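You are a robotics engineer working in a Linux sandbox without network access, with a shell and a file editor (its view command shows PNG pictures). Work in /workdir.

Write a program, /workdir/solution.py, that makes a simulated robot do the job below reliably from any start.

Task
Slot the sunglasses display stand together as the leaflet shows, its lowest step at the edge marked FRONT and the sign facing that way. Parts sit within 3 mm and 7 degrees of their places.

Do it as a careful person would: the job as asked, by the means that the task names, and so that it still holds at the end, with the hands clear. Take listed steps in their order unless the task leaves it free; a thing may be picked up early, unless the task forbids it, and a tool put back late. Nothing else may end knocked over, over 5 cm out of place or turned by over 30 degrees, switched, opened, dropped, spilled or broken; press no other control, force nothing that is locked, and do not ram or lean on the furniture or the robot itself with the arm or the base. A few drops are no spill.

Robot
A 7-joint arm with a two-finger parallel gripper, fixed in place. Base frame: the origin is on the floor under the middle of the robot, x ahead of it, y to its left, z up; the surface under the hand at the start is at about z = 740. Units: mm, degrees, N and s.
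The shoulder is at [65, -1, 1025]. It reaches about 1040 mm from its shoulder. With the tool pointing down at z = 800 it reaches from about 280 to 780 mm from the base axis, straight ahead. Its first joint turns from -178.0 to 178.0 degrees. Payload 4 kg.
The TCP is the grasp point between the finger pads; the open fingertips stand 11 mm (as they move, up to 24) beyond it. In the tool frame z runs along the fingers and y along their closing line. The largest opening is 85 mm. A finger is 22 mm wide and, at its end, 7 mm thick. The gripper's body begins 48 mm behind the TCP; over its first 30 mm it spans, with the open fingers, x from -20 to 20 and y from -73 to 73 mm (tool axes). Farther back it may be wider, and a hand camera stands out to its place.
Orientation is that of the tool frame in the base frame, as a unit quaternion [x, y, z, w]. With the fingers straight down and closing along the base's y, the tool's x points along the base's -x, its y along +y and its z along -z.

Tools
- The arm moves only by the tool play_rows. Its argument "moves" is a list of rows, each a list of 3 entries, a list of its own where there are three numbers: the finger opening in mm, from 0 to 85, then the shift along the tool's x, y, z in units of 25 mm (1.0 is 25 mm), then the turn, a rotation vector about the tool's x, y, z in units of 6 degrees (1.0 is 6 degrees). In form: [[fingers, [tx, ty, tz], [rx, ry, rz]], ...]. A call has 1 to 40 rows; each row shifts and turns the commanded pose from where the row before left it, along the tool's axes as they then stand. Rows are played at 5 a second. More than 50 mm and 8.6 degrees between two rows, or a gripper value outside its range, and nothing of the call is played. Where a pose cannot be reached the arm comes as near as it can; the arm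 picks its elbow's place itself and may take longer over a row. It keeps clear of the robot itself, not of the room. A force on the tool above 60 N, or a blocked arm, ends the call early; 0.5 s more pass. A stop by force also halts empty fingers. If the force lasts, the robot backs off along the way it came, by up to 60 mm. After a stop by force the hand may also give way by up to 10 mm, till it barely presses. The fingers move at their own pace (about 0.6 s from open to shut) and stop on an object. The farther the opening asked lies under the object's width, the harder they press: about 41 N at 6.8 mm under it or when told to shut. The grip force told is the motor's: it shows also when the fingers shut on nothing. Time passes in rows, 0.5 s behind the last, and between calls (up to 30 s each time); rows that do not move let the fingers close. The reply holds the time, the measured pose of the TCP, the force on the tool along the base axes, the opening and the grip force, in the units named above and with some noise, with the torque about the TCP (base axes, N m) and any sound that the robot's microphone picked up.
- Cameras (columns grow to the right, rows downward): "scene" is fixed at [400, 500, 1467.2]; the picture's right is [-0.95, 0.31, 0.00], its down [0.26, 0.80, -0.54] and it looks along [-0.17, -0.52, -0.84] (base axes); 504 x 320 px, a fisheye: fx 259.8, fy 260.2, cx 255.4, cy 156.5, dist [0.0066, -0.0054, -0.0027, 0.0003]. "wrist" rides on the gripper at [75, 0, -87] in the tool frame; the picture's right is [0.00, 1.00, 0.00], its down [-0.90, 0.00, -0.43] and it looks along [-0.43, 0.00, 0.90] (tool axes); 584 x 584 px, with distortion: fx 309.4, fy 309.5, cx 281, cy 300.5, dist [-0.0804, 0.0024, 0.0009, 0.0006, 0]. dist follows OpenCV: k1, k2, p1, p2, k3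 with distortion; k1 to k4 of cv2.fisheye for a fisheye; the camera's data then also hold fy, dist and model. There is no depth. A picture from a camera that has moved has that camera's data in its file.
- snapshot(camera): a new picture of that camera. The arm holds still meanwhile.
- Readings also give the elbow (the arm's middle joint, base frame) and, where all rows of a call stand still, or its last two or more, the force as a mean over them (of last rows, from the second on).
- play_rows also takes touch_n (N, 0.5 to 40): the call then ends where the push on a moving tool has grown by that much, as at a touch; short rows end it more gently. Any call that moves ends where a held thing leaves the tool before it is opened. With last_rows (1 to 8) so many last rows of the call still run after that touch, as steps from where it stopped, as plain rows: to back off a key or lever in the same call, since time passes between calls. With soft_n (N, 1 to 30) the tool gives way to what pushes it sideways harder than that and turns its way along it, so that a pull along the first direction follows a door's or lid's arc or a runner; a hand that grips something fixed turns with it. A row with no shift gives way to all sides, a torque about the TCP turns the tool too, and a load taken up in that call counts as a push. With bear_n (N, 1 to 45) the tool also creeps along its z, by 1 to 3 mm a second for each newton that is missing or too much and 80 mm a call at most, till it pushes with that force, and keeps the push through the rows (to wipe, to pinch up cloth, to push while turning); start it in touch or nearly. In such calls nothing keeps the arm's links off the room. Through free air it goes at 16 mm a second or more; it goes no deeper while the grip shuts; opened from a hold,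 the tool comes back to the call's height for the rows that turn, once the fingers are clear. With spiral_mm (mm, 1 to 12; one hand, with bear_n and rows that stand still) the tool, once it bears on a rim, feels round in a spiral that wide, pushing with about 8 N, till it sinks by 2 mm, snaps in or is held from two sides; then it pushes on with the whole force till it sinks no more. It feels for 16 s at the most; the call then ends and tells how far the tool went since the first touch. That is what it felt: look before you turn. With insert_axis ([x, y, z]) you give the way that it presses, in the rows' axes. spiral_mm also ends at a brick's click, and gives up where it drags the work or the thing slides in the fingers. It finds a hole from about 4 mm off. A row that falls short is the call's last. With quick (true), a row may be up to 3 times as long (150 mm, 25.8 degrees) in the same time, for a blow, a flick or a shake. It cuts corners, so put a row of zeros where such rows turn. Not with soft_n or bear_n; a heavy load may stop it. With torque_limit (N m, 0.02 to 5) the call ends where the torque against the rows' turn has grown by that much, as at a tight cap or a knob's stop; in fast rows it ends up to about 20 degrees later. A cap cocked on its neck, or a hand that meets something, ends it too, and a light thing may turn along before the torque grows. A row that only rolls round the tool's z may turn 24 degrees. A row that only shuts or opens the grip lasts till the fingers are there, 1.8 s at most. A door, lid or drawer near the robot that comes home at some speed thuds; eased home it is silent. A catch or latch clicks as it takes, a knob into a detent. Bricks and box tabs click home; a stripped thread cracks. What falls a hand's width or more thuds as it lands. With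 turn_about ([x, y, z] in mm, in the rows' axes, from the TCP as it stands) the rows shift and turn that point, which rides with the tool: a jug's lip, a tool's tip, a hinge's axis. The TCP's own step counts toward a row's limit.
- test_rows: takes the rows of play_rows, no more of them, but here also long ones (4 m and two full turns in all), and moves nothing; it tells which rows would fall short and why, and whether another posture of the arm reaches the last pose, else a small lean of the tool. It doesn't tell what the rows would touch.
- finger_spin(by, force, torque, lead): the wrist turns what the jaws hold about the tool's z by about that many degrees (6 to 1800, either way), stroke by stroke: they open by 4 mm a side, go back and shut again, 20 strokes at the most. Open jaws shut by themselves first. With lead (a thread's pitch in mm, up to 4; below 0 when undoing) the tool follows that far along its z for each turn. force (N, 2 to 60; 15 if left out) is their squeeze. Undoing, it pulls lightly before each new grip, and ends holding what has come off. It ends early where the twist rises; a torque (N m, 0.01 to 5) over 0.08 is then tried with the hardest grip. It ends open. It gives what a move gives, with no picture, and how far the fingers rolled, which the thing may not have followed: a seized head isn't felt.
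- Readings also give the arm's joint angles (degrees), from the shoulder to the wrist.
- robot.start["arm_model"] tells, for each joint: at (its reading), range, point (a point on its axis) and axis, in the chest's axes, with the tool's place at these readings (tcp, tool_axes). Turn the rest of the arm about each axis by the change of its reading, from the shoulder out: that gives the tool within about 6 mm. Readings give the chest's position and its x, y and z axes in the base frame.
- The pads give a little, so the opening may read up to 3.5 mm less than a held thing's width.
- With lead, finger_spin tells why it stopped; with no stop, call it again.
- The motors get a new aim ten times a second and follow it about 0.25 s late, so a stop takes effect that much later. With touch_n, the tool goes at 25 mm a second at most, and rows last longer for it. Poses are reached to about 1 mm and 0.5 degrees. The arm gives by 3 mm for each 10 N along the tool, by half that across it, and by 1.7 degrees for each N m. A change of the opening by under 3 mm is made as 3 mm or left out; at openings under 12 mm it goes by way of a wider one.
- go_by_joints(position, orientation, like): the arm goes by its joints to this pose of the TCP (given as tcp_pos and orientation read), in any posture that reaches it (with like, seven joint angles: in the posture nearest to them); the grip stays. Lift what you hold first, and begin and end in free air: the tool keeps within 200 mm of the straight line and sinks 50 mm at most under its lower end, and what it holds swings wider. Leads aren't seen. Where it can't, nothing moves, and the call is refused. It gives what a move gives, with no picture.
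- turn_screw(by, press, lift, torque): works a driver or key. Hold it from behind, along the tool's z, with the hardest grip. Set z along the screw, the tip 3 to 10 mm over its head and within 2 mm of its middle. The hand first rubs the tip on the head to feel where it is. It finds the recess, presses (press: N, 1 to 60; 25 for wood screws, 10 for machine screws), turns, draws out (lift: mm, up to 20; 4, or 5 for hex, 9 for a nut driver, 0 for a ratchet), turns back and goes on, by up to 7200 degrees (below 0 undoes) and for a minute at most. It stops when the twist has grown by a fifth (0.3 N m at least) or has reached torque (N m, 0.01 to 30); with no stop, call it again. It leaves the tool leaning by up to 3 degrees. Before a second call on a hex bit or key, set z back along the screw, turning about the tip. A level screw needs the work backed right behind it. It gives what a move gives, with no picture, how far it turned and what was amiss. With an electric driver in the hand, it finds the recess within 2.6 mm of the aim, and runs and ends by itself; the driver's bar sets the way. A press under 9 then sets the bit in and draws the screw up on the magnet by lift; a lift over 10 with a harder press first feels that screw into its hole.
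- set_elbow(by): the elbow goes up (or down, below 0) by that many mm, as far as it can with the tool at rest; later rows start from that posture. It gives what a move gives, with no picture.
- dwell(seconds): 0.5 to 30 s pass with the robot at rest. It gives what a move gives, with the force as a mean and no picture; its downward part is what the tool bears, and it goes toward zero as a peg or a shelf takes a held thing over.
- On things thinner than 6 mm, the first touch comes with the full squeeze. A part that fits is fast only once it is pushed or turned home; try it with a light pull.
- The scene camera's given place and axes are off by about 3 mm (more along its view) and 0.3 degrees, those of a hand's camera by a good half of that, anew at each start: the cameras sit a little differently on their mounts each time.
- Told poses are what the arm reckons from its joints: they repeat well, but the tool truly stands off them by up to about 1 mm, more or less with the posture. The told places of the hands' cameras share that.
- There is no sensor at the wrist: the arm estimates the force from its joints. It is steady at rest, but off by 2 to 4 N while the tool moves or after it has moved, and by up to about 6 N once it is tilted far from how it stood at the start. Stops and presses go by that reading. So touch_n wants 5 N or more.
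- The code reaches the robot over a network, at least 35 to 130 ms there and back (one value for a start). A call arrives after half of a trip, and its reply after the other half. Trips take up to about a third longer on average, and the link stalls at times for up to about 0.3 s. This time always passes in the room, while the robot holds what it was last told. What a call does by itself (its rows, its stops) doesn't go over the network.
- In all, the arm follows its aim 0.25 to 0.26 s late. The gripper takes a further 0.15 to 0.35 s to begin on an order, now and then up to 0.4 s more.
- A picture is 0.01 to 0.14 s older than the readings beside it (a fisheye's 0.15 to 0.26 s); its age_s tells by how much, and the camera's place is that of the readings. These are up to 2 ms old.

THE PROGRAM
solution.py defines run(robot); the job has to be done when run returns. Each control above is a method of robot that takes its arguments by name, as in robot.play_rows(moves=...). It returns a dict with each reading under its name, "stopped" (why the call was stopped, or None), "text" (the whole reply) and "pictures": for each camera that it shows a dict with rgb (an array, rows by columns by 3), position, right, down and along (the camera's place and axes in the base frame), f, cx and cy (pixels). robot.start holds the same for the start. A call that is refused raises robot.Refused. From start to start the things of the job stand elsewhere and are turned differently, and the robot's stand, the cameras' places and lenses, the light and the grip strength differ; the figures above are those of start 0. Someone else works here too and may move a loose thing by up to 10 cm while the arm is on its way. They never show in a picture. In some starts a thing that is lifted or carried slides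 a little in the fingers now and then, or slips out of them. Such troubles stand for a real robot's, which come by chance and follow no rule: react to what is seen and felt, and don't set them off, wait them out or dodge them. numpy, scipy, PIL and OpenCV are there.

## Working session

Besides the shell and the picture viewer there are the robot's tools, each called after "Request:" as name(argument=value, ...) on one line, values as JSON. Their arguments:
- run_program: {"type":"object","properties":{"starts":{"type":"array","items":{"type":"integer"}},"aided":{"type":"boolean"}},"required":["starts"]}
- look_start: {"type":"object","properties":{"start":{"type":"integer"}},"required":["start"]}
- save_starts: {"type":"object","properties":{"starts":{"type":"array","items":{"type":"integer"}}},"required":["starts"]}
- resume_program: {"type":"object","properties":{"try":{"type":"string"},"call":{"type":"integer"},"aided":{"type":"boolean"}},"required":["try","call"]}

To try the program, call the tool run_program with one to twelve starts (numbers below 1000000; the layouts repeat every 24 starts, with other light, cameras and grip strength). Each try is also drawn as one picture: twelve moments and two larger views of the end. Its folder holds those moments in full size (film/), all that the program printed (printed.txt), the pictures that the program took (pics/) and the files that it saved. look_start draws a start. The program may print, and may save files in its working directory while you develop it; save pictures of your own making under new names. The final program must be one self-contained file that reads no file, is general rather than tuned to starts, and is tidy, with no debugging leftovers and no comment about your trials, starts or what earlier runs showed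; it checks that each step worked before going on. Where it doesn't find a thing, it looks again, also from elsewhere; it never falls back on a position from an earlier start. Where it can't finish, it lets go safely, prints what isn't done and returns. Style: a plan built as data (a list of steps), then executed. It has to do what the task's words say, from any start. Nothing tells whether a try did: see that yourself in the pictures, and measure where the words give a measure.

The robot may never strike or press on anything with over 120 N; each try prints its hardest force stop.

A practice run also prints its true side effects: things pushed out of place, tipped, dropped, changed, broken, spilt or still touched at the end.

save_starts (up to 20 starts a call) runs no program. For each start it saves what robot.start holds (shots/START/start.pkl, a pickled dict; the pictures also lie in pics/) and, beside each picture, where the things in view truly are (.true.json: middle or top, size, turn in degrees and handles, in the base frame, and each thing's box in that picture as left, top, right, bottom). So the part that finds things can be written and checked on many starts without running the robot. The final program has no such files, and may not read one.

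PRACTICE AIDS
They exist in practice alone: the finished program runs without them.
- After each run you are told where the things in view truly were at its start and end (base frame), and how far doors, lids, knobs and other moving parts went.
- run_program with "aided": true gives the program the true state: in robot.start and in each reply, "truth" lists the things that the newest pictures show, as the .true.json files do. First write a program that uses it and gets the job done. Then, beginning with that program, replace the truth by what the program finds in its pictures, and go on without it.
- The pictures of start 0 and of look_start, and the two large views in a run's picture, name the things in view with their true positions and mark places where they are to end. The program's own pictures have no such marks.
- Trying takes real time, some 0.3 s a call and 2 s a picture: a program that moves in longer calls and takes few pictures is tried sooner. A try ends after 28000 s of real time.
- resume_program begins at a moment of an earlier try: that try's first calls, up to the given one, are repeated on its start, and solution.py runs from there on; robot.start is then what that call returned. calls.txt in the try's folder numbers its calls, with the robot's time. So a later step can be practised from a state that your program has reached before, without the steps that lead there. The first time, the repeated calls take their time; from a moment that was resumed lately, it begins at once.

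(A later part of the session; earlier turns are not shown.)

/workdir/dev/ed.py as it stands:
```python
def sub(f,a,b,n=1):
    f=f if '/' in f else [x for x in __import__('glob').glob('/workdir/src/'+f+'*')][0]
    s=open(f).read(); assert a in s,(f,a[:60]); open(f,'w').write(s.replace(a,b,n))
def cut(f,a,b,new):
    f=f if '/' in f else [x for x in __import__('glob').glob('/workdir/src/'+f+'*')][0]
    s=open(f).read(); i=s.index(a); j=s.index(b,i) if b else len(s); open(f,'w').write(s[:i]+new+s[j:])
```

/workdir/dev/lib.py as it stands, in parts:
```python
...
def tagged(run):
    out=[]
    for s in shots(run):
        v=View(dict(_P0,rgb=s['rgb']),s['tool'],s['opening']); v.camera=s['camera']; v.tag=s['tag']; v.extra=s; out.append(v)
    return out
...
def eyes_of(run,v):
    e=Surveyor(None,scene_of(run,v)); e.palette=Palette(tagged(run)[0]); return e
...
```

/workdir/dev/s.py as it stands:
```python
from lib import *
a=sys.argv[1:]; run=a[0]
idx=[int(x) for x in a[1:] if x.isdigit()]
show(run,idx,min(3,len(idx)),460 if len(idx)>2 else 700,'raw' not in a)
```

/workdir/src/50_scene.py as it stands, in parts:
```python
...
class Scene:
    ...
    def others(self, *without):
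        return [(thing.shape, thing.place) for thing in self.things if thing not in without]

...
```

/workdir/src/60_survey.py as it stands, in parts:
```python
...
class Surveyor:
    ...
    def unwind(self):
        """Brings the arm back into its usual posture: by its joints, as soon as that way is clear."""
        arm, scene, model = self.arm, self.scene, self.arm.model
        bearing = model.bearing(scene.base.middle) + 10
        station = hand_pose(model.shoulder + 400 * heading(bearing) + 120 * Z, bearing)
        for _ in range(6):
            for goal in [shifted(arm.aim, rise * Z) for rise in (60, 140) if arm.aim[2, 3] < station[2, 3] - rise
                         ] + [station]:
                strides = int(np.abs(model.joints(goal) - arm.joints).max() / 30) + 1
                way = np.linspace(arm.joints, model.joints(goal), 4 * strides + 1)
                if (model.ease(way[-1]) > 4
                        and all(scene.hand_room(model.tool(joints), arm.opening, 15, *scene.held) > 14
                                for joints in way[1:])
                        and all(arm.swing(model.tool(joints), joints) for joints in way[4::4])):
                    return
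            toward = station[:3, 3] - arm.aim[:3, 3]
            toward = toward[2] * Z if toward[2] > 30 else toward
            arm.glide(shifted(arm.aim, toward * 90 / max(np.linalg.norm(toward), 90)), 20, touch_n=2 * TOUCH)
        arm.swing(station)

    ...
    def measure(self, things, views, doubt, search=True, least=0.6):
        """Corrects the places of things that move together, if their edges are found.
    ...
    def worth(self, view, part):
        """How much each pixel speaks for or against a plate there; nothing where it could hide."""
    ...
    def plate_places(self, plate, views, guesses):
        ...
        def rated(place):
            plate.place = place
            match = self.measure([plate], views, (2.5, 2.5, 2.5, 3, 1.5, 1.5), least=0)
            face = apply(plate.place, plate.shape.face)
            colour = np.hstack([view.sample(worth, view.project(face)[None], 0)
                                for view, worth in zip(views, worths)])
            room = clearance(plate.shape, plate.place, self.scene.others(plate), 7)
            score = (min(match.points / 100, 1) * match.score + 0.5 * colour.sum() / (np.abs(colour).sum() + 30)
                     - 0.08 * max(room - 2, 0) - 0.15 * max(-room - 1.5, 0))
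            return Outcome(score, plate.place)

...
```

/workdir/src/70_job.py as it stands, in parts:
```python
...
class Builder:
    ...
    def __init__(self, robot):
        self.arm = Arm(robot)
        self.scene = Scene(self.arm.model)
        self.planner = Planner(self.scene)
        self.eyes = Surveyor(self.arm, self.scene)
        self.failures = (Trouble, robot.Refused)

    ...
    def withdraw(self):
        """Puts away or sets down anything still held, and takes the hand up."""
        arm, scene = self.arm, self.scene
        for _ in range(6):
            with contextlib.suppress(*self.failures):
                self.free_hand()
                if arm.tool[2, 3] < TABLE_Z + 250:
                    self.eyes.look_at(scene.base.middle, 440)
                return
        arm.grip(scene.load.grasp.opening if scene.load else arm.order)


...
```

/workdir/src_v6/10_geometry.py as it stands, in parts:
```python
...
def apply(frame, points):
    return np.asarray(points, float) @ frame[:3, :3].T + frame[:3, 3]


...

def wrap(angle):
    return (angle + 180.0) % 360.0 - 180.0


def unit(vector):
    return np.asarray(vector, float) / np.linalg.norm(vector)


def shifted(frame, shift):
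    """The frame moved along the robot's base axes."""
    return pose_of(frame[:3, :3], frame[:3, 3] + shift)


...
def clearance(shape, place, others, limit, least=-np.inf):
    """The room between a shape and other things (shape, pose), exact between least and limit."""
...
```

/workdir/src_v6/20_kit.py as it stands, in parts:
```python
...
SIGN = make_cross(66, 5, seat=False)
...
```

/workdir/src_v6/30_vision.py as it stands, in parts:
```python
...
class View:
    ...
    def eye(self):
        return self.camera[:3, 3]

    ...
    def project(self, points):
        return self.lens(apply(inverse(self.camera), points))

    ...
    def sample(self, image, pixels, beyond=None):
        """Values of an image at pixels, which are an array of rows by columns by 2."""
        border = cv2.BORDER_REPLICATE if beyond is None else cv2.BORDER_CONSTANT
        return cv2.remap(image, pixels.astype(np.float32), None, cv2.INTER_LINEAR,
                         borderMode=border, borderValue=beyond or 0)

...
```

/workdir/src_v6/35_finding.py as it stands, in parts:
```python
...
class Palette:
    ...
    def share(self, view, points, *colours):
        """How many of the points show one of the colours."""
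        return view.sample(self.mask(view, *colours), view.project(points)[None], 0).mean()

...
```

```bash
cd /workdir/dev; python3 s.py 034_start205 55 56 57 58 62 63; cat ../src/30_vision.py
```

```text
# ---------------------------------------------------------------- pictures

class View:
    """A picture, its lens and the camera's pose."""

    def __init__(self, picture, tool=None, opening=None):
        self.rgb = np.asarray(picture["rgb"], np.float32)
        axes = np.column_stack([picture[k] for k in ("right", "down", "along")])
        self.told = pose_of(Rotation.from_matrix(axes).as_matrix(), picture["position"])
        self.camera = self.told
        self.focal = np.array([picture["f"], picture.get("fy", picture["f"])])
        self.centre = np.array([picture["cx"], picture["cy"]])
        self.dist = np.array(picture["dist"], float)
        self.fisheye = picture.get("model") == "fisheye"
        self.tool, self.opening = tool, opening

    @property
    def eye(self):
        return self.camera[:3, 3]

    def lens(self, local):
        """Pixels of points given in the camera's frame."""
        x, y, z = np.moveaxis(local, -1, 0)
        if self.fisheye:
            radius = np.hypot(x, y) + 1e-9
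            angle = np.arctan2(radius, z)
            gain = angle * np.polyval(np.r_[self.dist[::-1], 1], angle ** 2) / radius
            u, v, ahead = x * gain, y * gain, angle < 1.5
        else:
            k1, k2, p1, p2, k3 = self.dist
            x, y = x / np.maximum(z, 1e-3), y / np.maximum(z, 1e-3)
            r2 = x * x + y * y
            gain = 1 + r2 * (k1 + r2 * (k2 + r2 * k3))
            u = x * gain + 2 * p1 * x * y + p2 * (r2 + 2 * x * x)
            v = y * gain + 2 * p2 * x * y + p1 * (r2 + 2 * y * y)
            ahead = (z > 1) & (r2 < 3.2)
        return np.where(ahead[..., None], np.stack([u, v], -1) * self.focal + self.centre, -1e4)

    def project(self, points):
        return self.lens(apply(inverse(self.camera), points))

    def rays(self, pixels):
        """Unit directions, in base axes, through pixels of the wrist camera."""
        matrix = np.array([[self.focal[0], 0, self.centre[0]],
                           [0, self.focal[1], self.centre[1]], [0, 0, 1]])
        plain = cv2.undistortPoints(np.asarray(pixels, float).reshape(-1, 1, 2), matrix, self.dist)
        local = np.c_[plain[:, 0], np.ones(len(plain))]
        return local / np.linalg.norm(local, axis=1, keepdims=True) @ self.camera[:3, :3].T

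    def on_level(self, pixels, z):
        rays = self.rays(pixels)
        return self.eye + rays * ((z - self.eye[2]) / np.minimum(rays[:, 2], -1e-3))[:, None]

    def inside(self, pixels, border=3):
        size = np.array(self.rgb.shape[1::-1])
        return ((pixels > border) & (pixels < size - 1 - border)).all(-1)

    def sample(self, image, pixels, beyond=None):
        """Values of an image at pixels, which are an array of rows by columns by 2."""
        border = cv2.BORDER_REPLICATE if beyond is None else cv2.BORDER_CONSTANT
        return cv2.remap(image, pixels.astype(np.float32), None, cv2.INTER_LINEAR,
                         borderMode=border, borderValue=beyond or 0)

    def unhidden(self, points, others):
        """Which points lie in the picture, clear of the other things (shape, pose, margin)."""
        seen = self.inside(self.project(points))
        for shape, place, margin in others:
            if seen.any():
                back = inverse(place)
                seen[seen] = ~shape.hides(apply(back, points[seen]), apply(back, self.eye), margin)
        return seen


# ---------------------------------------------------------------- fitting shapes to edges

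PROFILE_STEP = 0.5
FAINTEST_EDGE = 3.5


class Trace:
    """The edges that a view shows near those of a shape at a supposed pose."""

    def __init__(self, view, shape, place, others, reach):
        seen = view.unhidden(apply(place, shape.points), [(shape, place, -0.15)] + others)
        self.view, self.points = view, shape.points[seen]
        if not seen.any():
            return
        self.pixels = view.project(apply(place, self.points))
        along = view.project(apply(place, self.points + 0.5 * shape.tangents[seen])) - self.pixels
        length = np.linalg.norm(along, axis=1, keepdims=True) + 1e-9
        along /= length
        self.normals = along[:, ::-1] * (1, -1)
        self.weights = np.minimum(length[:, 0] / 0.35, 1.0)
        self.offsets = np.arange(-reach, reach + 0.01, PROFILE_STEP)
        line = self.pixels[:, None] + self.offsets[:, None] * self.normals[:, None]
        strips = [view.sample(view.rgb, line + k * along[:, None]) for k in (-1.5, 0.0, 1.5)]
        slope = gaussian_filter1d(sum(strips) / 3, 1.5, axis=1, order=1, mode="nearest")
        self.slope = np.linalg.norm(slope, axis=2) / PROFILE_STEP
        sideways = gaussian_filter1d(strips[2] - strips[0], 1.5, axis=1, mode="nearest") / 3
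        left, mid, right = self.slope[:, :-2], self.slope[:, 1:-1], self.slope[:, 2:]
        peak = (mid > left) & (mid >= right) & (mid > FAINTEST_EDGE)
        peak &= np.linalg.norm(sideways, axis=2)[:, 1:-1] < 0.6 * mid + 1.0
        vertex = 0.5 * (left - right) / np.minimum(left - 2 * mid + right, -1e-6)
        self.peaks = np.where(peak, self.offsets[1:-1] + vertex * PROFILE_STEP, 1e3)
        self.strength = np.where(peak, mid / (mid + 8.0), 0.0)

    def moves(self, local):
        """How far each point moves across its edge with the shape at this pose to the camera."""
        return ((self.view.lens(apply(local, self.points)) - self.pixels) * self.normals).sum(1)

    def nearest(self, moves):
        index = np.abs(self.peaks - moves[:, None]).argmin(1)[:, None]
        found = np.take_along_axis(self.peaks, index, 1)[:, 0]
        return found - moves, np.take_along_axis(self.strength, index, 1)[:, 0] * self.weights

    def scores(self, moves, blur):
        """For rows of moves, how well the points would lie on edges."""
        size = 2 * int(2.5 * blur / PROFILE_STEP) + 1
        bell = ((np.arange(size) - size // 2) * PROFILE_STEP / blur) ** 2 / 2
        table = np.exp(grey_dilation(np.log(self.strength + 1e-4), structure=-bell[None]))
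        table = np.pad(table * self.weights[:, None], ((0, 0), (1, 1)))
        index = np.rint((moves - self.offsets[0]) / PROFILE_STEP).astype(int)
        return table[np.arange(len(table)), index.clip(0, table.shape[1] - 1)].sum(1)


class Match:
    """The outcome of a fit: its values, the edge points in view and the share of them that matched.

    worst is that share among the edges that tell of a shift in the least supported direction.
    """

    def __init__(self, values, points=0, share=0.0, worst=0.0):
        self.values, self.points, self.share, self.worst = values, points, share, worst
        self.score, self.good = share + 0.5 * worst, False


def align(sights, model, doubt, search=True):
    """Finds the values that lay shapes on the edges in pictures.

    sights lists (view, shape, other things); model(values) gives each shape's pose to its
    camera; doubt is the standard deviation of each value about zero. The first three are a shift.
    """
    doubt = np.asarray(doubt, float)
    free = np.flatnonzero(doubt > 0)
    values, random = np.zeros(len(doubt)), np.random.default_rng(0)

    def trace(reach):
        traces = [Trace(view, shape, view.camera @ local, others, reach)
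                  for (view, shape, others), local in zip(sights, model(values))]
        used = [i for i, t in enumerate(traces) if len(t.points)]

        def moves(at):
            locals_ = model(at)
            return [traces[i].moves(locals_[i]) for i in used]

        nudged = [moves(values + 1e-3 * doubt * (np.arange(len(doubt)) == k)) for k in free]
        slopes = [np.column_stack(column) / 1e-3 for column in zip(*nudged)]
        return [traces[i] for i in used], slopes, moves

    for width in (1.0, 0.3) if search else ():
        traces, slopes, _ = trace(2)
        if not traces:
            return Match(values)
        sway = width * np.percentile(np.linalg.norm(np.vstack(slopes), axis=1), 80)
        traces, slopes, _ = trace(np.clip(np.ceil(3 * sway) + 4, 6, 70))
        best = np.zeros((1, len(free)))
        for scatter in (1.0, 0.45, 0.2, 0.1):
            tried = np.repeat(best, 1200 // len(best), axis=0)
            tried = np.vstack([best, tried + random.normal(0, width * scatter, tried.shape)])
            blur = max(0.9, 0.35 * sway * scatter)
            score = sum(t.scores(tried @ s.T, blur) for t, s in zip(traces, slopes))
            score = score * (1 - 0.01 * ((tried + values[free] / doubt[free]) ** 2).sum(1))
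            best = tried[np.argsort(-score)[:20]]
        values[free] += best[0] * doubt[free]

    for widths in ((2.0, 1.4, 1.0), (1.0, 0.7, 0.6, 0.6)):
        traces, slopes, moves = trace(6)
        if not traces:
            return Match(values)
        slope = np.vstack(slopes)
        for width in widths:
            miss, weight = np.hstack([t.nearest(m) for t, m in zip(traces, moves(values))])
            weight = weight * np.exp(-0.5 * (miss / (1.5 * width)) ** 2)
            known = slope.T @ (slope * weight[:, None]) + np.eye(len(free))
            step = np.linalg.solve(known, slope.T @ (weight * miss) - values[free] / doubt[free])
            values[free] += step * doubt[free]
    counts, matched = np.hstack([t.weights for t in traces]), np.abs(miss) < 1.2
    shifts = (slope / doubt[free])[:, free < 3]
    shifts /= np.sqrt((shifts ** 2).sum(1).mean())
    told, possible = (shifts.T @ (shifts * w[:, None]) + np.eye(shifts.shape[1]) for w in (counts * matched, counts))
    worst = np.linalg.eigvals(np.linalg.solve(possible, told)).real.min()
    return Match(values, counts.sum(), counts[matched].sum() / counts.sum(), worst)
```

View /workdir/dev/a.png

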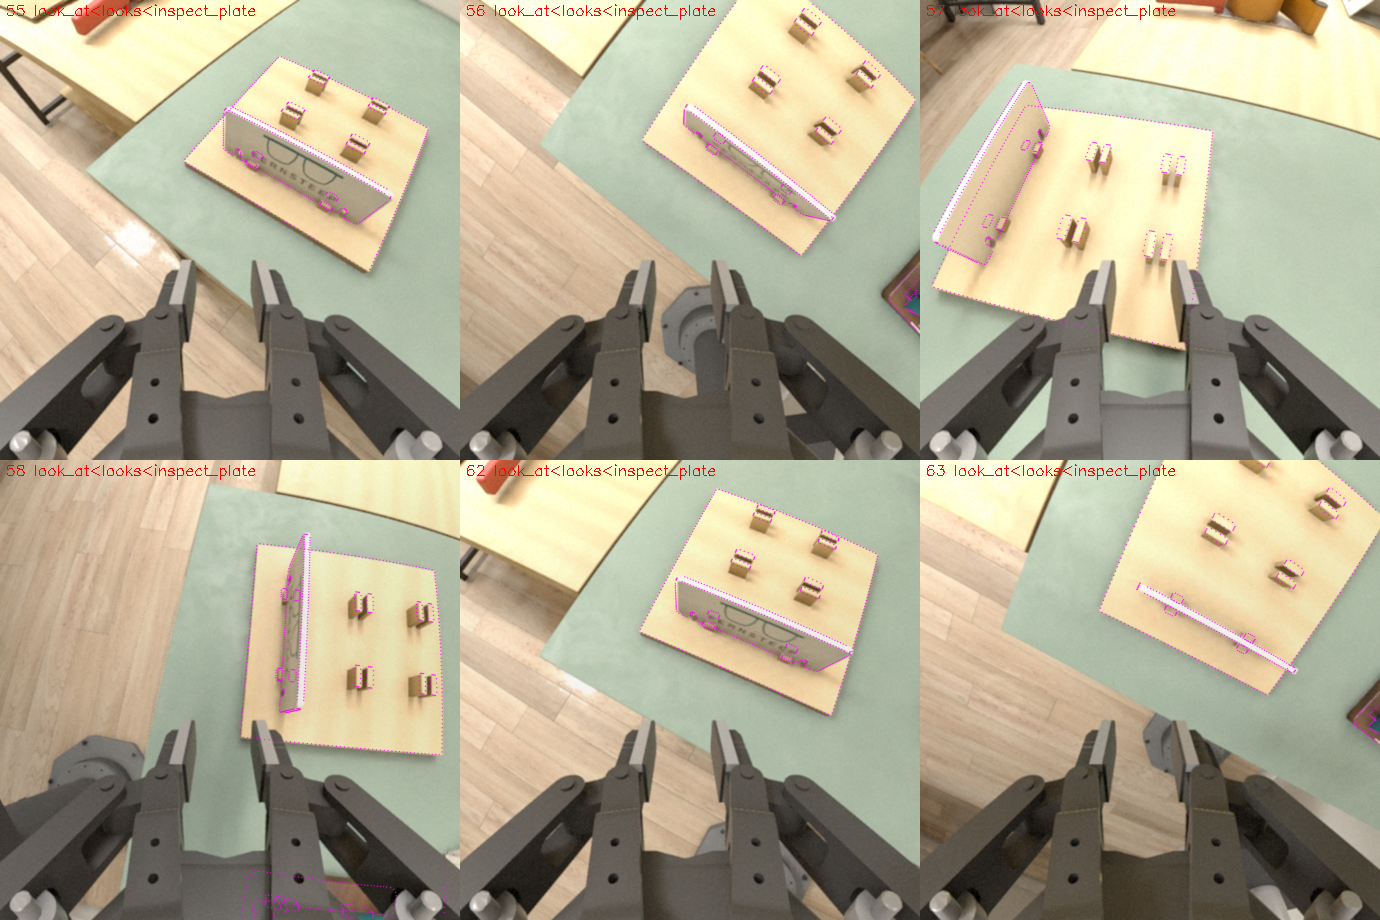

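```bash
cd /workdir/dev; sed -n 1,75p ../src/35_finding.py; cat > t.py <<'Q'
from lib import *
for run,idx in (('034_start205',(55,56,57,58,62)),('033_start132',None),('033_start125',None)):
    vs=tagged(run)
    if idx is None: idx=[i for i,v in enumerate(vs) if 'inspect_plate' in v.tag]
    for i in idx:
        v=vs[i]; e=eyes_of(run,v); sg=[p for p in e.scene.loose if p.shape is SIGN]
        if not sg or np.linalg.norm(sg[0].middle-v.eye)>330: continue
        p=sg[0]; m=e.measure([p],[v],(2.5,2.5,2.5,3,1.5,1.5),least=0); face=apply(p.place,SIGN.face); px=v.project(face)
        w=v.sample(e.worth(v,p),px[None],0)
        print(run,i,round(m.score,2),round(float(w.sum()/(np.abs(w).sum()+30)),2),np.median(v.sample(v.rgb,px[None])[0],0),{c:round(float(e.palette.share(v,face,c)),2) for c in ('white','cream','wood','grey')})
Q
python3 t.py
```

```text
# ---------------------------------------------------------------- finding things by colour

# Ranges of log(red / green), log(green / blue) and log(green), each against the table's colour.
COLOURS = {
    "table": ((-0.13, 0.05), (-0.08, 0.12), (-0.9, 0.3)),
    "brown": ((0.2, 0.62), (-0.1, 0.25), (-1.4, -0.12)),
    "wood": ((0.1, 0.45), (0.09, 0.4), (-0.3, 2)),
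    "white": ((0.03, 0.2), (-0.2, 0.06), (0.08, 2)),
    "cream": ((0.1, 0.26), (-0.2, 0.08), (-0.1, 2)),
    "teal": ((-2, -0.19), (-0.25, 0.3), (-3, 0.15)),
    "grey": ((0.06, 0.23), (-0.2, 0.1), (-4, -0.3)),
    "black": ((0.0, 0.45), (-0.2, 0.5), (-4, -1.1)),
    "red": ((0.66, 4), (-0.4, 0.7), (-2.0, 0.3)),
    "yellow": ((0.0, 0.62), (0.72, 5), (-1.0, 2)),
    "blue": ((-3, 0.05), (-3, -0.33), (-2, 0.4)),
}
CLIPPED = 248
CELL = 4.0


def level_points(z):
    x, y = np.meshgrid(np.arange(-400, 1100, CELL), np.arange(-900, 1100, CELL))
    return np.dstack([x, y, np.full(x.shape, z)])


class Palette:
    """Tells colours apart in any light, by comparing them with the green table."""

    def __init__(self, view):
        rgb = view.rgb.reshape(-1, 3)
        red, green, blue = np.log(rgb + 4).T
        plain = (rgb[:, 1] > 70) & (rgb.max(1) < CLIPPED) & (green - red < 0.35) & (green > blue)
        plain[0] = True
        greenest = np.percentile((green - red)[plain], 85, method="lower")
        self.table = np.median(rgb[plain & (np.abs(green - red - greenest) < 0.04)], axis=0)

    @functools.lru_cache(16)
    def tones(self, view):
        """The measures of COLOURS for each pixel.

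        Where red is clipped, the other two tell: little green is red, much blue is white, little
        blue is wood or yellow, and what lies between is glare of no known colour. Yellow that
        is washed out by glare still differs from wood in being less red.
        """
        rgb = cv2.GaussianBlur(view.rgb, (0, 0), 0.7)
        red, green, blue = cv2.split(np.log((rgb + 4) / (self.table + 4)))
        warmth, depth, clipped = red - green, green - blue, rgb > CLIPPED
        depth = np.where(clipped[..., 1], np.maximum(1.5 * depth, -0.15), depth)
        guess = np.where((depth > -0.08) & (depth < 0.09), np.inf, np.maximum(warmth, 0.15))
        guess[(green < -0.1) & (depth < 0.09)] = 1
        warmth = np.where(clipped[..., 0], guess, warmth)
        depth[(warmth > 0) & (depth > np.maximum(warmth + 0.155, 0.24)) & (green > -0.25)] += 0.5
        return cv2.merge([warmth, depth, green])

    def mask(self, view, *colours):
        found = [cv2.inRange(self.tones(view), *np.array(COLOURS[c], float).T.copy()) for c in colours]
        return np.max(found, axis=0).astype(np.float32) / 255

    def share(self, view, points, *colours):
        """How many of the points show one of the colours."""
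        return view.sample(self.mask(view, *colours), view.project(points)[None], 0).mean()

    def chart(self, views, colour, z):
        """Points of a level, and how much each shows the colour (1) or the bare table (-1)."""
        points = level_points(z)
        votes = np.array([view.sample(self.mask(view, colour) - self.mask(view, "table"),
                                      view.project(points), 0) for view in views])
        return points, (votes.sum(0) / np.maximum(np.abs(votes).sum(0), 1)).astype(np.float32)


def find_patches(palette, views, colour, z, inner, outer, yaws, count=1, area=None):
    """The best places for a rectangle of a colour within a rectangle of bare table.

    The rectangles are given as their ranges of x and y; area tells which points may be a place.
    """
034_start205 55 1.25 -0.59 [152.13 136.84 108.45] {'white': 0.05, 'cream': 0.06, 'wood': 0.12, 'grey': 0.1}
034_start205 56 1.39 -0.23 [164.75 146.96 116.24] {'white': 0.18, 'cream': 0.2, 'wood': 0.21, 'grey': 0.07}
034_start205 57 1.22 -0.69 [218.6  188.61 142.56] {'white': 0.06, 'cream': 0.07, 'wood': 0.92, 'grey': 0.0}
034_start205 58 1.22 -0.44 [150.09 133.51 105.51] {'white': 0.14, 'cream': 0.12, 'wood': 0.15, 'grey': 0.17}
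034_start205 62 1.26 -0.47 [146.1  131.16 103.84] {'white': 0.07, 'cream': 0.07, 'wood': 0.05, 'grey': 0.24}
033_start132 15 1.49 0.85 [240.67 240.31 240.09] {'white': 1.0, 'cream': 1.0, 'wood': 0.0, 'grey': 0.0}
033_start132 16 1.31 -0.51 [157.1  144.95 121.44] {'white': 0.09, 'cream': 0.14, 'wood': 0.04, 'grey': 0.39}
033_start132 17 1.28 -0.62 [155.56 144.48 120.56] {'white': 0.04, 'cream': 0.07, 'wood': 0.02, 'grey': 0.41}
033_start132 18 1.38 -0.34 [168.39 154.67 129.41] {'white': 0.14, 'cream': 0.2, 'wood': 0.13, 'grey': 0.21}
033_start132 19 1.33 0.54 [215.62 199.59 175.09] {'white': 0.09, 'cream': 0.61, 'wood': 0.01, 'grey': 0.06}
033_start132 20 1.43 0.83 [249.   248.72 248.66] {'white': 0.94, 'cream': 0.95, 'wood': 0.0, 'grey': 0.01}
033_start132 24 1.37 0.78 [227.29 220.61 209.51] {'white': 0.43, 'cream': 0.63, 'wood': 0.02, 'grey': 0.03}
033_start132 25 1.27 -0.59 [164.91 152.53 128.52] {'white': 0.05, 'cream': 0.08, 'wood': 0.11, 'grey': 0.16}
033_start132 26 1.29 -0.56 [156.05 146.1  122.72] {'white': 0.05, 'cream': 0.08, 'wood': 0.06, 'grey': 0.47}
033_start132 27 1.48 0.84 [254.78 254.66 254.56] {'white': 1.0, 'cream': 1.0, 'wood': 0.0, 'grey': 0.0}
033_start132 32 1.11 0.59 [227.3  212.62 184.84] {'white': 0.38, 'cream': 0.66, 'wood': 0.0, 'grey': 0.25}
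033_start132 33 1.39 0.7 [252.88 234.13 204.25] {'white': 0.21, 'cream': 0.49, 'wood': 0.0, 'grey': 0.0}
033_start132 105 1.24 -0.48 [158.82 148.7  125.21] {'white': 0.05, 'cream': 0.08, 'wood': 0.04, 'grey': 0.36}
033_start132 106 1.49 0.85 [242.54 242.36 242.64] {'white': 1.0, 'cream': 1.0, 'wood': 0.0, 'grey': 0.0}
033_start125 94 1.34 -0.66 [139.57 119.    97.41] {'white': 0.05, 'cream': 0.04, 'wood': 0.0, 'grey': 0.59}
033_start125 95 1.18 -0.46 [159.67 136.5  111.64] {'white': 0.13, 'cream': 0.14, 'wood': 0.01, 'grey': 0.24}
033_start125 96 1.38 0.7 [220.84 186.41 155.04] {'white': 0.1, 'cream': 0.88, 'wood': 0.01, 'grey': 0.0}
033_start125 97 1.4 0.83 [254.   243.44 239.93] {'white': 0.98, 'cream': 0.98, 'wood': 0.0, 'grey': 0.0}
033_start125 102 1.26 -0.6 [156.63 134.33 110.62] {'white': 0.08, 'cream': 0.09, 'wood': 0.02, 'grey': 0.22}
033_start125 103 1.29 -0.17 [167.96 144.13 118.34] {'white': 0.19, 'cream': 0.24, 'wood': 0.01, 'grey': 0.12}
033_start125 104 1.44 0.32 [196.27 165.3  136.49] {'white': 0.09, 'cream': 0.61, 'wood': 0.06, 'grey': 0.0}
033_start125 105 1.33 0.83 [235.29 206.31 180.45] {'white': 0.61, 'cream': 0.84, 'wood': 0.0, 'grey': 0.0}
```

```bash
cd /workdir/dev; sed -n 75,300p ../src/35_finding.py; cd ..; dev/mk.sh final; awk 'length>110 {n++} END {print n" lines over 110"}' solution.py; awk 'length>100 {n++} END {print n" lines over 100"}' solution.py; python3 -m pyflakes solution.py 2>&1 | head; python3 - <<'Q'
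import re
s=open('/workdir/solution.py').read()
names=set(re.findall(r'^\s*(?:def|class) (\w+)',s,re.M))|set(re.findall(r'^([A-Z_]+)\b.*=',s,re.M))
print([n for n in names if len(re.findall(r'\b'+n+r'\b',s))<2])
Q
```

```text
    """
    points, chart = palette.chart(views, colour, z)
    half = int(np.hypot(*np.abs(outer).max(1)) / CELL) + 1
    cells = np.dstack(np.meshgrid(*[np.arange(-half, half + 1) * CELL] * 2))
    scores = []
    for yaw in yaws:
        local = cells @ flat(0, 0, 0, yaw)[:2, :2]
        core, whole = (((local > low) & (local < high)).all(-1)
                       for low, high in (np.transpose(inner), np.transpose(outer)))
        kernel = core / core.sum() - (whole & ~core) / (whole & ~core).sum()
        scores.append(cv2.filter2D(chart, -1, kernel, borderType=cv2.BORDER_CONSTANT))
    scores, places = np.array(scores) * (area(points) if area else 1), []
    for _ in range(count):
        turn, row, column = np.unravel_index(scores.argmax(), scores.shape)
        if scores[turn, row, column] > 0.85:
            places.append(flat(*points[row, column, :2], TABLE_Z, yaws[turn]))
        scores[:, np.linalg.norm(points - points[row, column], axis=2) < 250] = 0
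    return places


def table_extent(palette, views, frame):
    """The lowest and highest x and y of the table that the views show, in the given frame."""
    points = level_points(TABLE_Z)
    chart = np.max([view.sample(palette.mask(view, "table"), view.project(points), 0) for view in views], 0)
    bare = cv2.morphologyEx((chart > 0.5).astype(np.uint8), cv2.MORPH_OPEN, np.ones((7, 7)))
    _, labels, stats, _ = cv2.connectedComponentsWithStats(bare)
    large = 1 + np.flatnonzero(stats[1:, cv2.CC_STAT_AREA] > 0.1 * stats[1:, cv2.CC_STAT_AREA].max())
    local = apply(inverse(frame), points[np.isin(labels, large)])[:, :2]
    return np.percentile(local, (0.1, 99.9), axis=0)


class Blob:
    """A patch of one colour in a view, against which a convex outline can be tried."""

    def __init__(self, palette, view, pixels):
        self.view, self.area, self.centre = view, len(pixels), pixels.mean(0)
        self.point = view.on_level(self.centre, TABLE_Z + 18)[0]
        pad = int(40 * view.focal[0] / np.linalg.norm(self.point - view.eye))
        self.corner = np.maximum(pixels.min(0) - pad, 0)
        right, bottom = pixels.max(0) + pad
        ground = palette.mask(view, "table") + 0.5 * palette.mask(view, "wood") + 0.15
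        ground[view.rgb[..., 1] > CLIPPED] = 0
        self.worth = -ground[self.corner[1]:bottom, self.corner[0]:right]
        self.worth[tuple((pixels - self.corner).T[::-1])] = 0.85

    def outline(self, corners):
        return cv2.convexHull(self.view.project(corners).astype(np.float32))[:, 0]

    def score(self, corners):
        """1 where the outline of these corners covers the blob and no background."""
        inside = np.zeros(self.worth.shape, np.uint8)
        cv2.fillConvexPoly(inside, np.rint((self.outline(corners) - self.corner) * 16).astype(np.int32),
                           1, shift=4)
        return self.worth[inside > 0].sum() / (0.85 * self.area)


def find_blob(palette, view, colour, size, allowed):
    """The patch of a colour that suits a thing of this size (square mm) at an allowed place."""
    mask = cv2.morphologyEx(palette.mask(view, colour).astype(np.uint8), cv2.MORPH_OPEN, np.ones((3, 3)))
    count, labels, stats, centres = cv2.connectedComponentsWithStats(cv2.dilate(mask, np.ones((5, 5))))
    for label in sorted(range(1, count), key=lambda k: -stats[k, cv2.CC_STAT_AREA])[:12]:
        point = view.on_level(centres[label], TABLE_Z + 18)[0]
        pixels = np.argwhere((labels == label) & (mask > 0))[:, ::-1]
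        area = len(pixels) * (apply(inverse(view.camera), point)[2] / view.focal[0]) ** 2
        if 0.15 * size < area < 2.5 * size and allowed(point):
            return Blob(palette, view, pixels)
    return None


def silhouette_places(blobs, shape, stances, levels):
    """Places of a convex thing whose outline fits the blobs, as (score, pose), the best first."""
    lead = max(blobs, key=lambda blob: blob.area)

    def score(place):
        corners = apply(place, shape.corners)
        return np.mean([blob.score(corners) for blob in blobs])

    def centred(stance, level, yaw):
        z = level + apply(stance, shape.corners)[:, 2].mean()
        target = lead.view.on_level(lead.centre, z)[0]
        place = flat(*target[:2], level, yaw) @ stance
        moments = cv2.moments(lead.outline(apply(place, shape.corners)))
        seen = np.array([moments["m10"], moments["m01"]]) / max(moments["m00"], 1e-6)
        return shifted(place, target - lead.view.on_level(seen, z)[0])

    def polished(place):
        best = score(place)
        for size in (4.0, 4.0, 2.0, 2.0, 1.0, 1.0):
            middle = pose(apply(place, shape.middle))
            for step in size * np.vstack([np.eye(3), -np.eye(3)]):
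                tried = middle @ flat(step[0], step[1], 0, 2.5 * step[2]) @ inverse(middle) @ place
                if (value := score(tried)) > best:
                    best, place = value, tried
        return best, place

    found = []
    for stance, level in itertools.product(stances, levels):
        places = [centred(stance, level, yaw) for yaw in range(0, 360, 15)]
        values = np.array([score(place) for place in places])
        peaks = np.flatnonzero((values >= np.roll(values, 1)) & (values >= np.roll(values, -1)))
        found += [polished(places[k]) for k in sorted(peaks, key=lambda k: -values[k])[:3]]
    return sorted(found, key=lambda item: -item[0])


class PlateSearch:
    """Seeks the poses of a plate that cover the most worth in the pixels of some views.

    It handles many poses at once, as their axes and middles. A pose is either free, as when the
    plate leans on something, or grounded: lying or standing on a level.
    """

    def __init__(self, views, worths, shape, levels, random):
        self.views, self.worths, self.shape = views, worths, shape
        self.levels, self.random = levels, random
        self.face = (shape.face - shape.middle).astype(np.float32)
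        patches = []
        for view, worth in zip(views, worths):
            own = (worth > 0.3).astype(np.uint8)
            count, labels = cv2.connectedComponents(cv2.dilate(own, np.ones((11, 11))))
            patches += [(view, np.argwhere(labels * own == label)[:, ::-1]) for label in range(1, count)]
        patches = [patch for patch in patches if len(patch[1]) > 100]
        self.patches = sorted(patches, key=lambda patch: -len(patch[1]))[:8]

    def scores(self, axes, middles):
        foot = middles[:, 2] + (axes[:, 2] @ self.face.T).min(1) - TABLE_Z
        total = -0.05 * np.maximum(-foot, 0) - 0.002 * np.maximum(foot - 25, 0)
        for view, worth in zip(self.views, self.worths):
            back = inverse(view.camera)
            turned, centre = (back[:3, :3] @ axes).astype(np.float32), apply(back, middles)
            distance = np.linalg.norm(centre, axis=1)
            facing = np.abs((turned[:, :, 1] * centre).sum(1)) / distance + HALF / self.shape.middle[2]
            pixels = view.lens(self.face @ turned.transpose(0, 2, 1) + centre[:, None].astype(np.float32))
            size = facing * ((view.eye[2] - TABLE_Z) / distance) ** 2
            total += view.sample(worth, pixels, 0).mean(1) * size
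        return total

    def leading(self, axes, middles, count):
        best = np.argsort(-self.scores(axes, middles))[:count]
        return axes[best], middles[best]

    def guesses(self, view, pixels, grounded, count=1000):
        """Poses in which the plate's length runs through two of the pixels."""
        def now_and_then(values, chance):
            return values * (random.random(count) < chance) * (not grounded)

        random = self.random
        quarters = random.integers(4, size=count)
        if grounded:
            levels = self.levels(view.on_level(pixels.mean(0), TABLE_Z + BOARD_TOP)[0])
            heights = random.choice(levels, count) + np.where(quarters % 2, HALF, self.shape.middle[2])
        else:
            heights = TABLE_Z + HALF + 140 * random.random(count) ** 2.5
        rises = now_and_then(random.normal(0, 20, count), 0.5)
        first, last = (view.on_level(random.choice(pixels, count), heights + way * rises) for way in (-1, 1))
        x, y, z = (last - first).T
        angles = np.c_[np.arctan2(y, x), np.arctan2(-z, np.hypot(x, y)),
                       quarters * np.pi / 2 + now_and_then(random.normal(0, 0.4, count), 0.6)]
        spins = np.outer(now_and_then(random.uniform(-np.pi, np.pi, count), 0.3), Y)
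        return (Rotation.from_euler("ZYX", angles) * Rotation.from_rotvec(spins)).as_matrix(), (first + last) / 2

    def climb(self, axes, middles, sizes, grounded, brood=24):
        """Improves each pose by random steps of falling size."""
        count = len(axes)
        for size in sizes:
            steps = self.random.normal(0, size, (count, brood, 6)) * self.random.random((count, brood, 6)) ** 1.5
            steps[:, 0] = 0
            axes, middles = np.repeat(axes, brood, 0), np.repeat(middles, brood, 0)
            steps = steps.reshape(-1, 2, 3) * ((1.5, 1, 1), (3, 1, 1)) @ axes.transpose(0, 2, 1)
            if grounded:
                steps *= ((1, 1, 0), (0, 0, 1))
            axes = Rotation.from_rotvec(steps[:, 1], degrees=True).as_matrix() @ axes
            middles = middles + steps[:, 0]
            best = np.arange(count) * brood + self.scores(axes, middles).reshape(count, brood).argmax(1)
            axes, middles = axes[best], middles[best]
        return axes, middles

    def places(self, grounded, count):
        """The best poses that differ from each other."""
        if not self.patches:
            return []
        starts = [self.leading(*self.guesses(*patch, grounded), 6) for patch in self.patches]
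        leads = [self.leading(*self.climb(*start, np.geomspace(25, 5, 12), grounded), 2) for start in starts]
        axes, middles = self.leading(*map(np.vstack, zip(*leads)), 8)
        flips = [pose(turn=180 * unit(axis))[:3, :3] for axis in (X, Y, Z, X - Z, X + Z)[:3 if grounded else 5]]
        axes = np.vstack([axes] + [axes[:2] @ flip for flip in flips])
        middles = np.vstack([middles] + [middles[:2]] * len(flips))
        axes, middles = self.climb(axes, middles, np.geomspace(16, 1.5, 28), grounded)
        found = []
        for place in map(pose_of, *self.leading(axes, middles, len(axes))):
            if all(max(gap(place, other)) > 5 for other in found):
                found.append(place)
        return [place @ pose(-self.shape.middle) for place in found[:count]]
2381 lines
13 lines over 110
95 lines over 100
python3.13: No module named pyflakes
['wrap', 'run']
```

```bash
cd /workdir/dev; grep -n "wrap(" lib.py debug.py | grep -v _wrap | head -3; cat > e.py <<'Q'
from ed import *
cut('10','def wrap(','def unit(','')
cut('30','''    """A picture, its lens''','''        self.rgb =''','''    """A picture of the wrist camera, with its lens, its pose and the state of the hand."""

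    def __init__(self, picture, tool, opening):
''')
sub('30','''        self.fisheye = picture.get("model") == "fisheye"
''','')
cut('30','''        if self.fisheye:''','''        return np.where(ahead''','''        k1, k2, p1, p2, k3 = self.dist
        x, y = x / np.maximum(z, 1e-3), y / np.maximum(z, 1e-3)
        r2 = x * x + y * y
        gain = 1 + r2 * (k1 + r2 * (k2 + r2 * k3))
        u = x * gain + 2 * p1 * x * y + p2 * (r2 + 2 * x * x)
        v = y * gain + 2 * p2 * x * y + p1 * (r2 + 2 * y * y)
        ahead = (z > 1) & (r2 < 3.2)
''')
sub('30','through pixels of the wrist camera.','through pixels.')
sub('30','''    told, possible = (shifts.T @ (shifts * w[:, None]) + np.eye(shifts.shape[1]) for w in (counts * matched, counts))
''','''    told, possible = (shifts.T @ (shifts * weights[:, None]) + np.eye(shifts.shape[1])
                      for weights in (counts * matched, counts))
''')
sub('60','''            room = clearance(plate.shape, plate.place, self.scene.others(plate), 7)
            score = (min(match.points / 100, 1) * match.score + 0.5 * colour.sum() / (np.abs(colour).sum() + 30)
''','''            colour = colour.sum() / (np.abs(colour).sum() + 30)
            if plate.shape is SIGN and plate.stands:
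                # Its shaded face takes on the colour of what it stands on.
                colour = max(colour, 0)
            room = clearance(plate.shape, plate.place, self.scene.others(plate), 7)
            score = (min(match.points / 100, 1) * match.score + 0.5 * colour
''')
cut('60','''        for _ in range(6):
            for goal in [shifted(arm.aim, rise''','''                strides =''','''        for _ in range(6):
            goals = [shifted(arm.aim, rise * Z) for rise in (60, 140)]
            for goal in [goal for goal in goals if goal[2, 3] < station[2, 3]] + [station]:
''')
sub('70','''        self.failures = (Trouble, robot.Refused)''','''        self.failures = (Trouble, robot.Refused, ValueError, LookupError, cv2.error)''')
Q
python3 e.py; cd ..; grep -n '.\{111,\}' src/*.py | cut -c1-175
```

```text
src/35_finding.py:233:        return (Rotation.from_euler("ZYX", angles) * Rotation.from_rotvec(spins)).as_matrix(), (first + last) / 2
src/35_finding.py:239:            steps = self.random.normal(0, size, (count, brood, 6)) * self.random.random((count, brood, 6)) ** 1.5
src/35_finding.py:258:        flips = [pose(turn=180 * unit(axis))[:3, :3] for axis in (X, Y, Z, X - Z, X + Z)[:3 if grounded else 5]]
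src/50_scene.py:220:        tools = [(hand_pose(target, bearing + turn, lean + sway) @ pose(-ahead), abs(turn) + 4 * abs(lean - 15))
src/55_moves.py:196:            for angle, along, aside, sink in itertools.product((0, -15, 15, 30), (0, -9, 9), (0, -4, 4), (0, 4)):
src/55_moves.py:241:        for rank in ranks + [functools.partial(self.rough_spots, part, hand @ part.hold) for hand in (tool, upright)]:
src/60_survey.py:279:        """Adds a plate if the views show it standing at about this place; faintly will do if it is expected."""
src/60_survey.py:334:        outcomes += [rated(place @ middle @ pose(turn=180 * X) @ inverse(middle)) for _, place in outcomes[:1]]
src/60_survey.py:380:                ink = np.percentile((1 - shade / cv2.morphologyEx(shade, cv2.MORPH_CLOSE, np.ones((9, 9))))[seen], 88)
src/70_job.py:170:            move, match = fit([(view, part.shape, place, hiders)], (slide, 0.25, slide, 0.5, turn, 0.4), pivot)
```

```bash
cd /workdir; ls; wc -l src/*.py; grep -n '.\{111,\}' src/*.py; cat dev/mk.sh
```

```text
dev
pics
runs
shots
solution.py
src
src_v1
src_v2
src_v3
src_v4
src_v5
src_v6
start0
    19 src/00_head.py
   190 src/10_geometry.py
   171 src/20_kit.py
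   186 src/30_vision.py
   266 src/35_finding.py
   195 src/40_arm.py
    95 src/45_plan.py
   225 src/50_scene.py
   244 src/55_moves.py
   471 src/60_survey.py
   294 src/70_job.py
  2356 total
src/35_finding.py:233:        return (Rotation.from_euler("ZYX", angles) * Rotation.from_rotvec(spins)).as_matrix(), (first + last) / 2
src/35_finding.py:239:            steps = self.random.normal(0, size, (count, brood, 6)) * self.random.random((count, brood, 6)) ** 1.5
src/35_finding.py:258:        flips = [pose(turn=180 * unit(axis))[:3, :3] for axis in (X, Y, Z, X - Z, X + Z)[:3 if grounded else 5]]
src/50_scene.py:220:        tools = [(hand_pose(target, bearing + turn, lean + sway) @ pose(-ahead), abs(turn) + 4 * abs(lean - 15))
src/55_moves.py:196:            for angle, along, aside, sink in itertools.product((0, -15, 15, 30), (0, -9, 9), (0, -4, 4), (0, 4)):
src/55_moves.py:241:        for rank in ranks + [functools.partial(self.rough_spots, part, hand @ part.hold) for hand in (tool, upright)]:
src/60_survey.py:279:        """Adds a plate if the views show it standing at about this place; faintly will do if it is expected."""
src/60_survey.py:334:        outcomes += [rated(place @ middle @ pose(turn=180 * X) @ inverse(middle)) for _, place in outcomes[:1]]
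src/60_survey.py:380:                ink = np.percentile((1 - shade / cv2.morphologyEx(shade, cv2.MORPH_CLOSE, np.ones((9, 9))))[seen], 88)
src/70_job.py:170:            move, match = fit([(view, part.shape, place, hiders)], (slide, 0.25, slide, 0.5, turn, 0.4), pivot)
#!/bin/bash
# mk.sh [final | drop indices, e.g. 0 3 8] [upto=N]
cd /workdir
python3 - "$@" <<'Q'
import glob,sys
s='\n\n\n'.join(open(f).read().strip('\n') for f in sorted(glob.glob('src/*.py')))+'\n'
if 'final' not in sys.argv:
    s+='\n_DROPS=%r\n'%[int(a) for a in sys.argv[1:] if a.isdigit()]
    s+=''.join('PLAN_%s\n'%a for a in sys.argv[1:] if '=' in a)+open('dev/debug.py').read()
open('solution.py','w').write(s); compile(s,'solution.py','exec'); print(len(s.split('\n')),'lines')
Q
```

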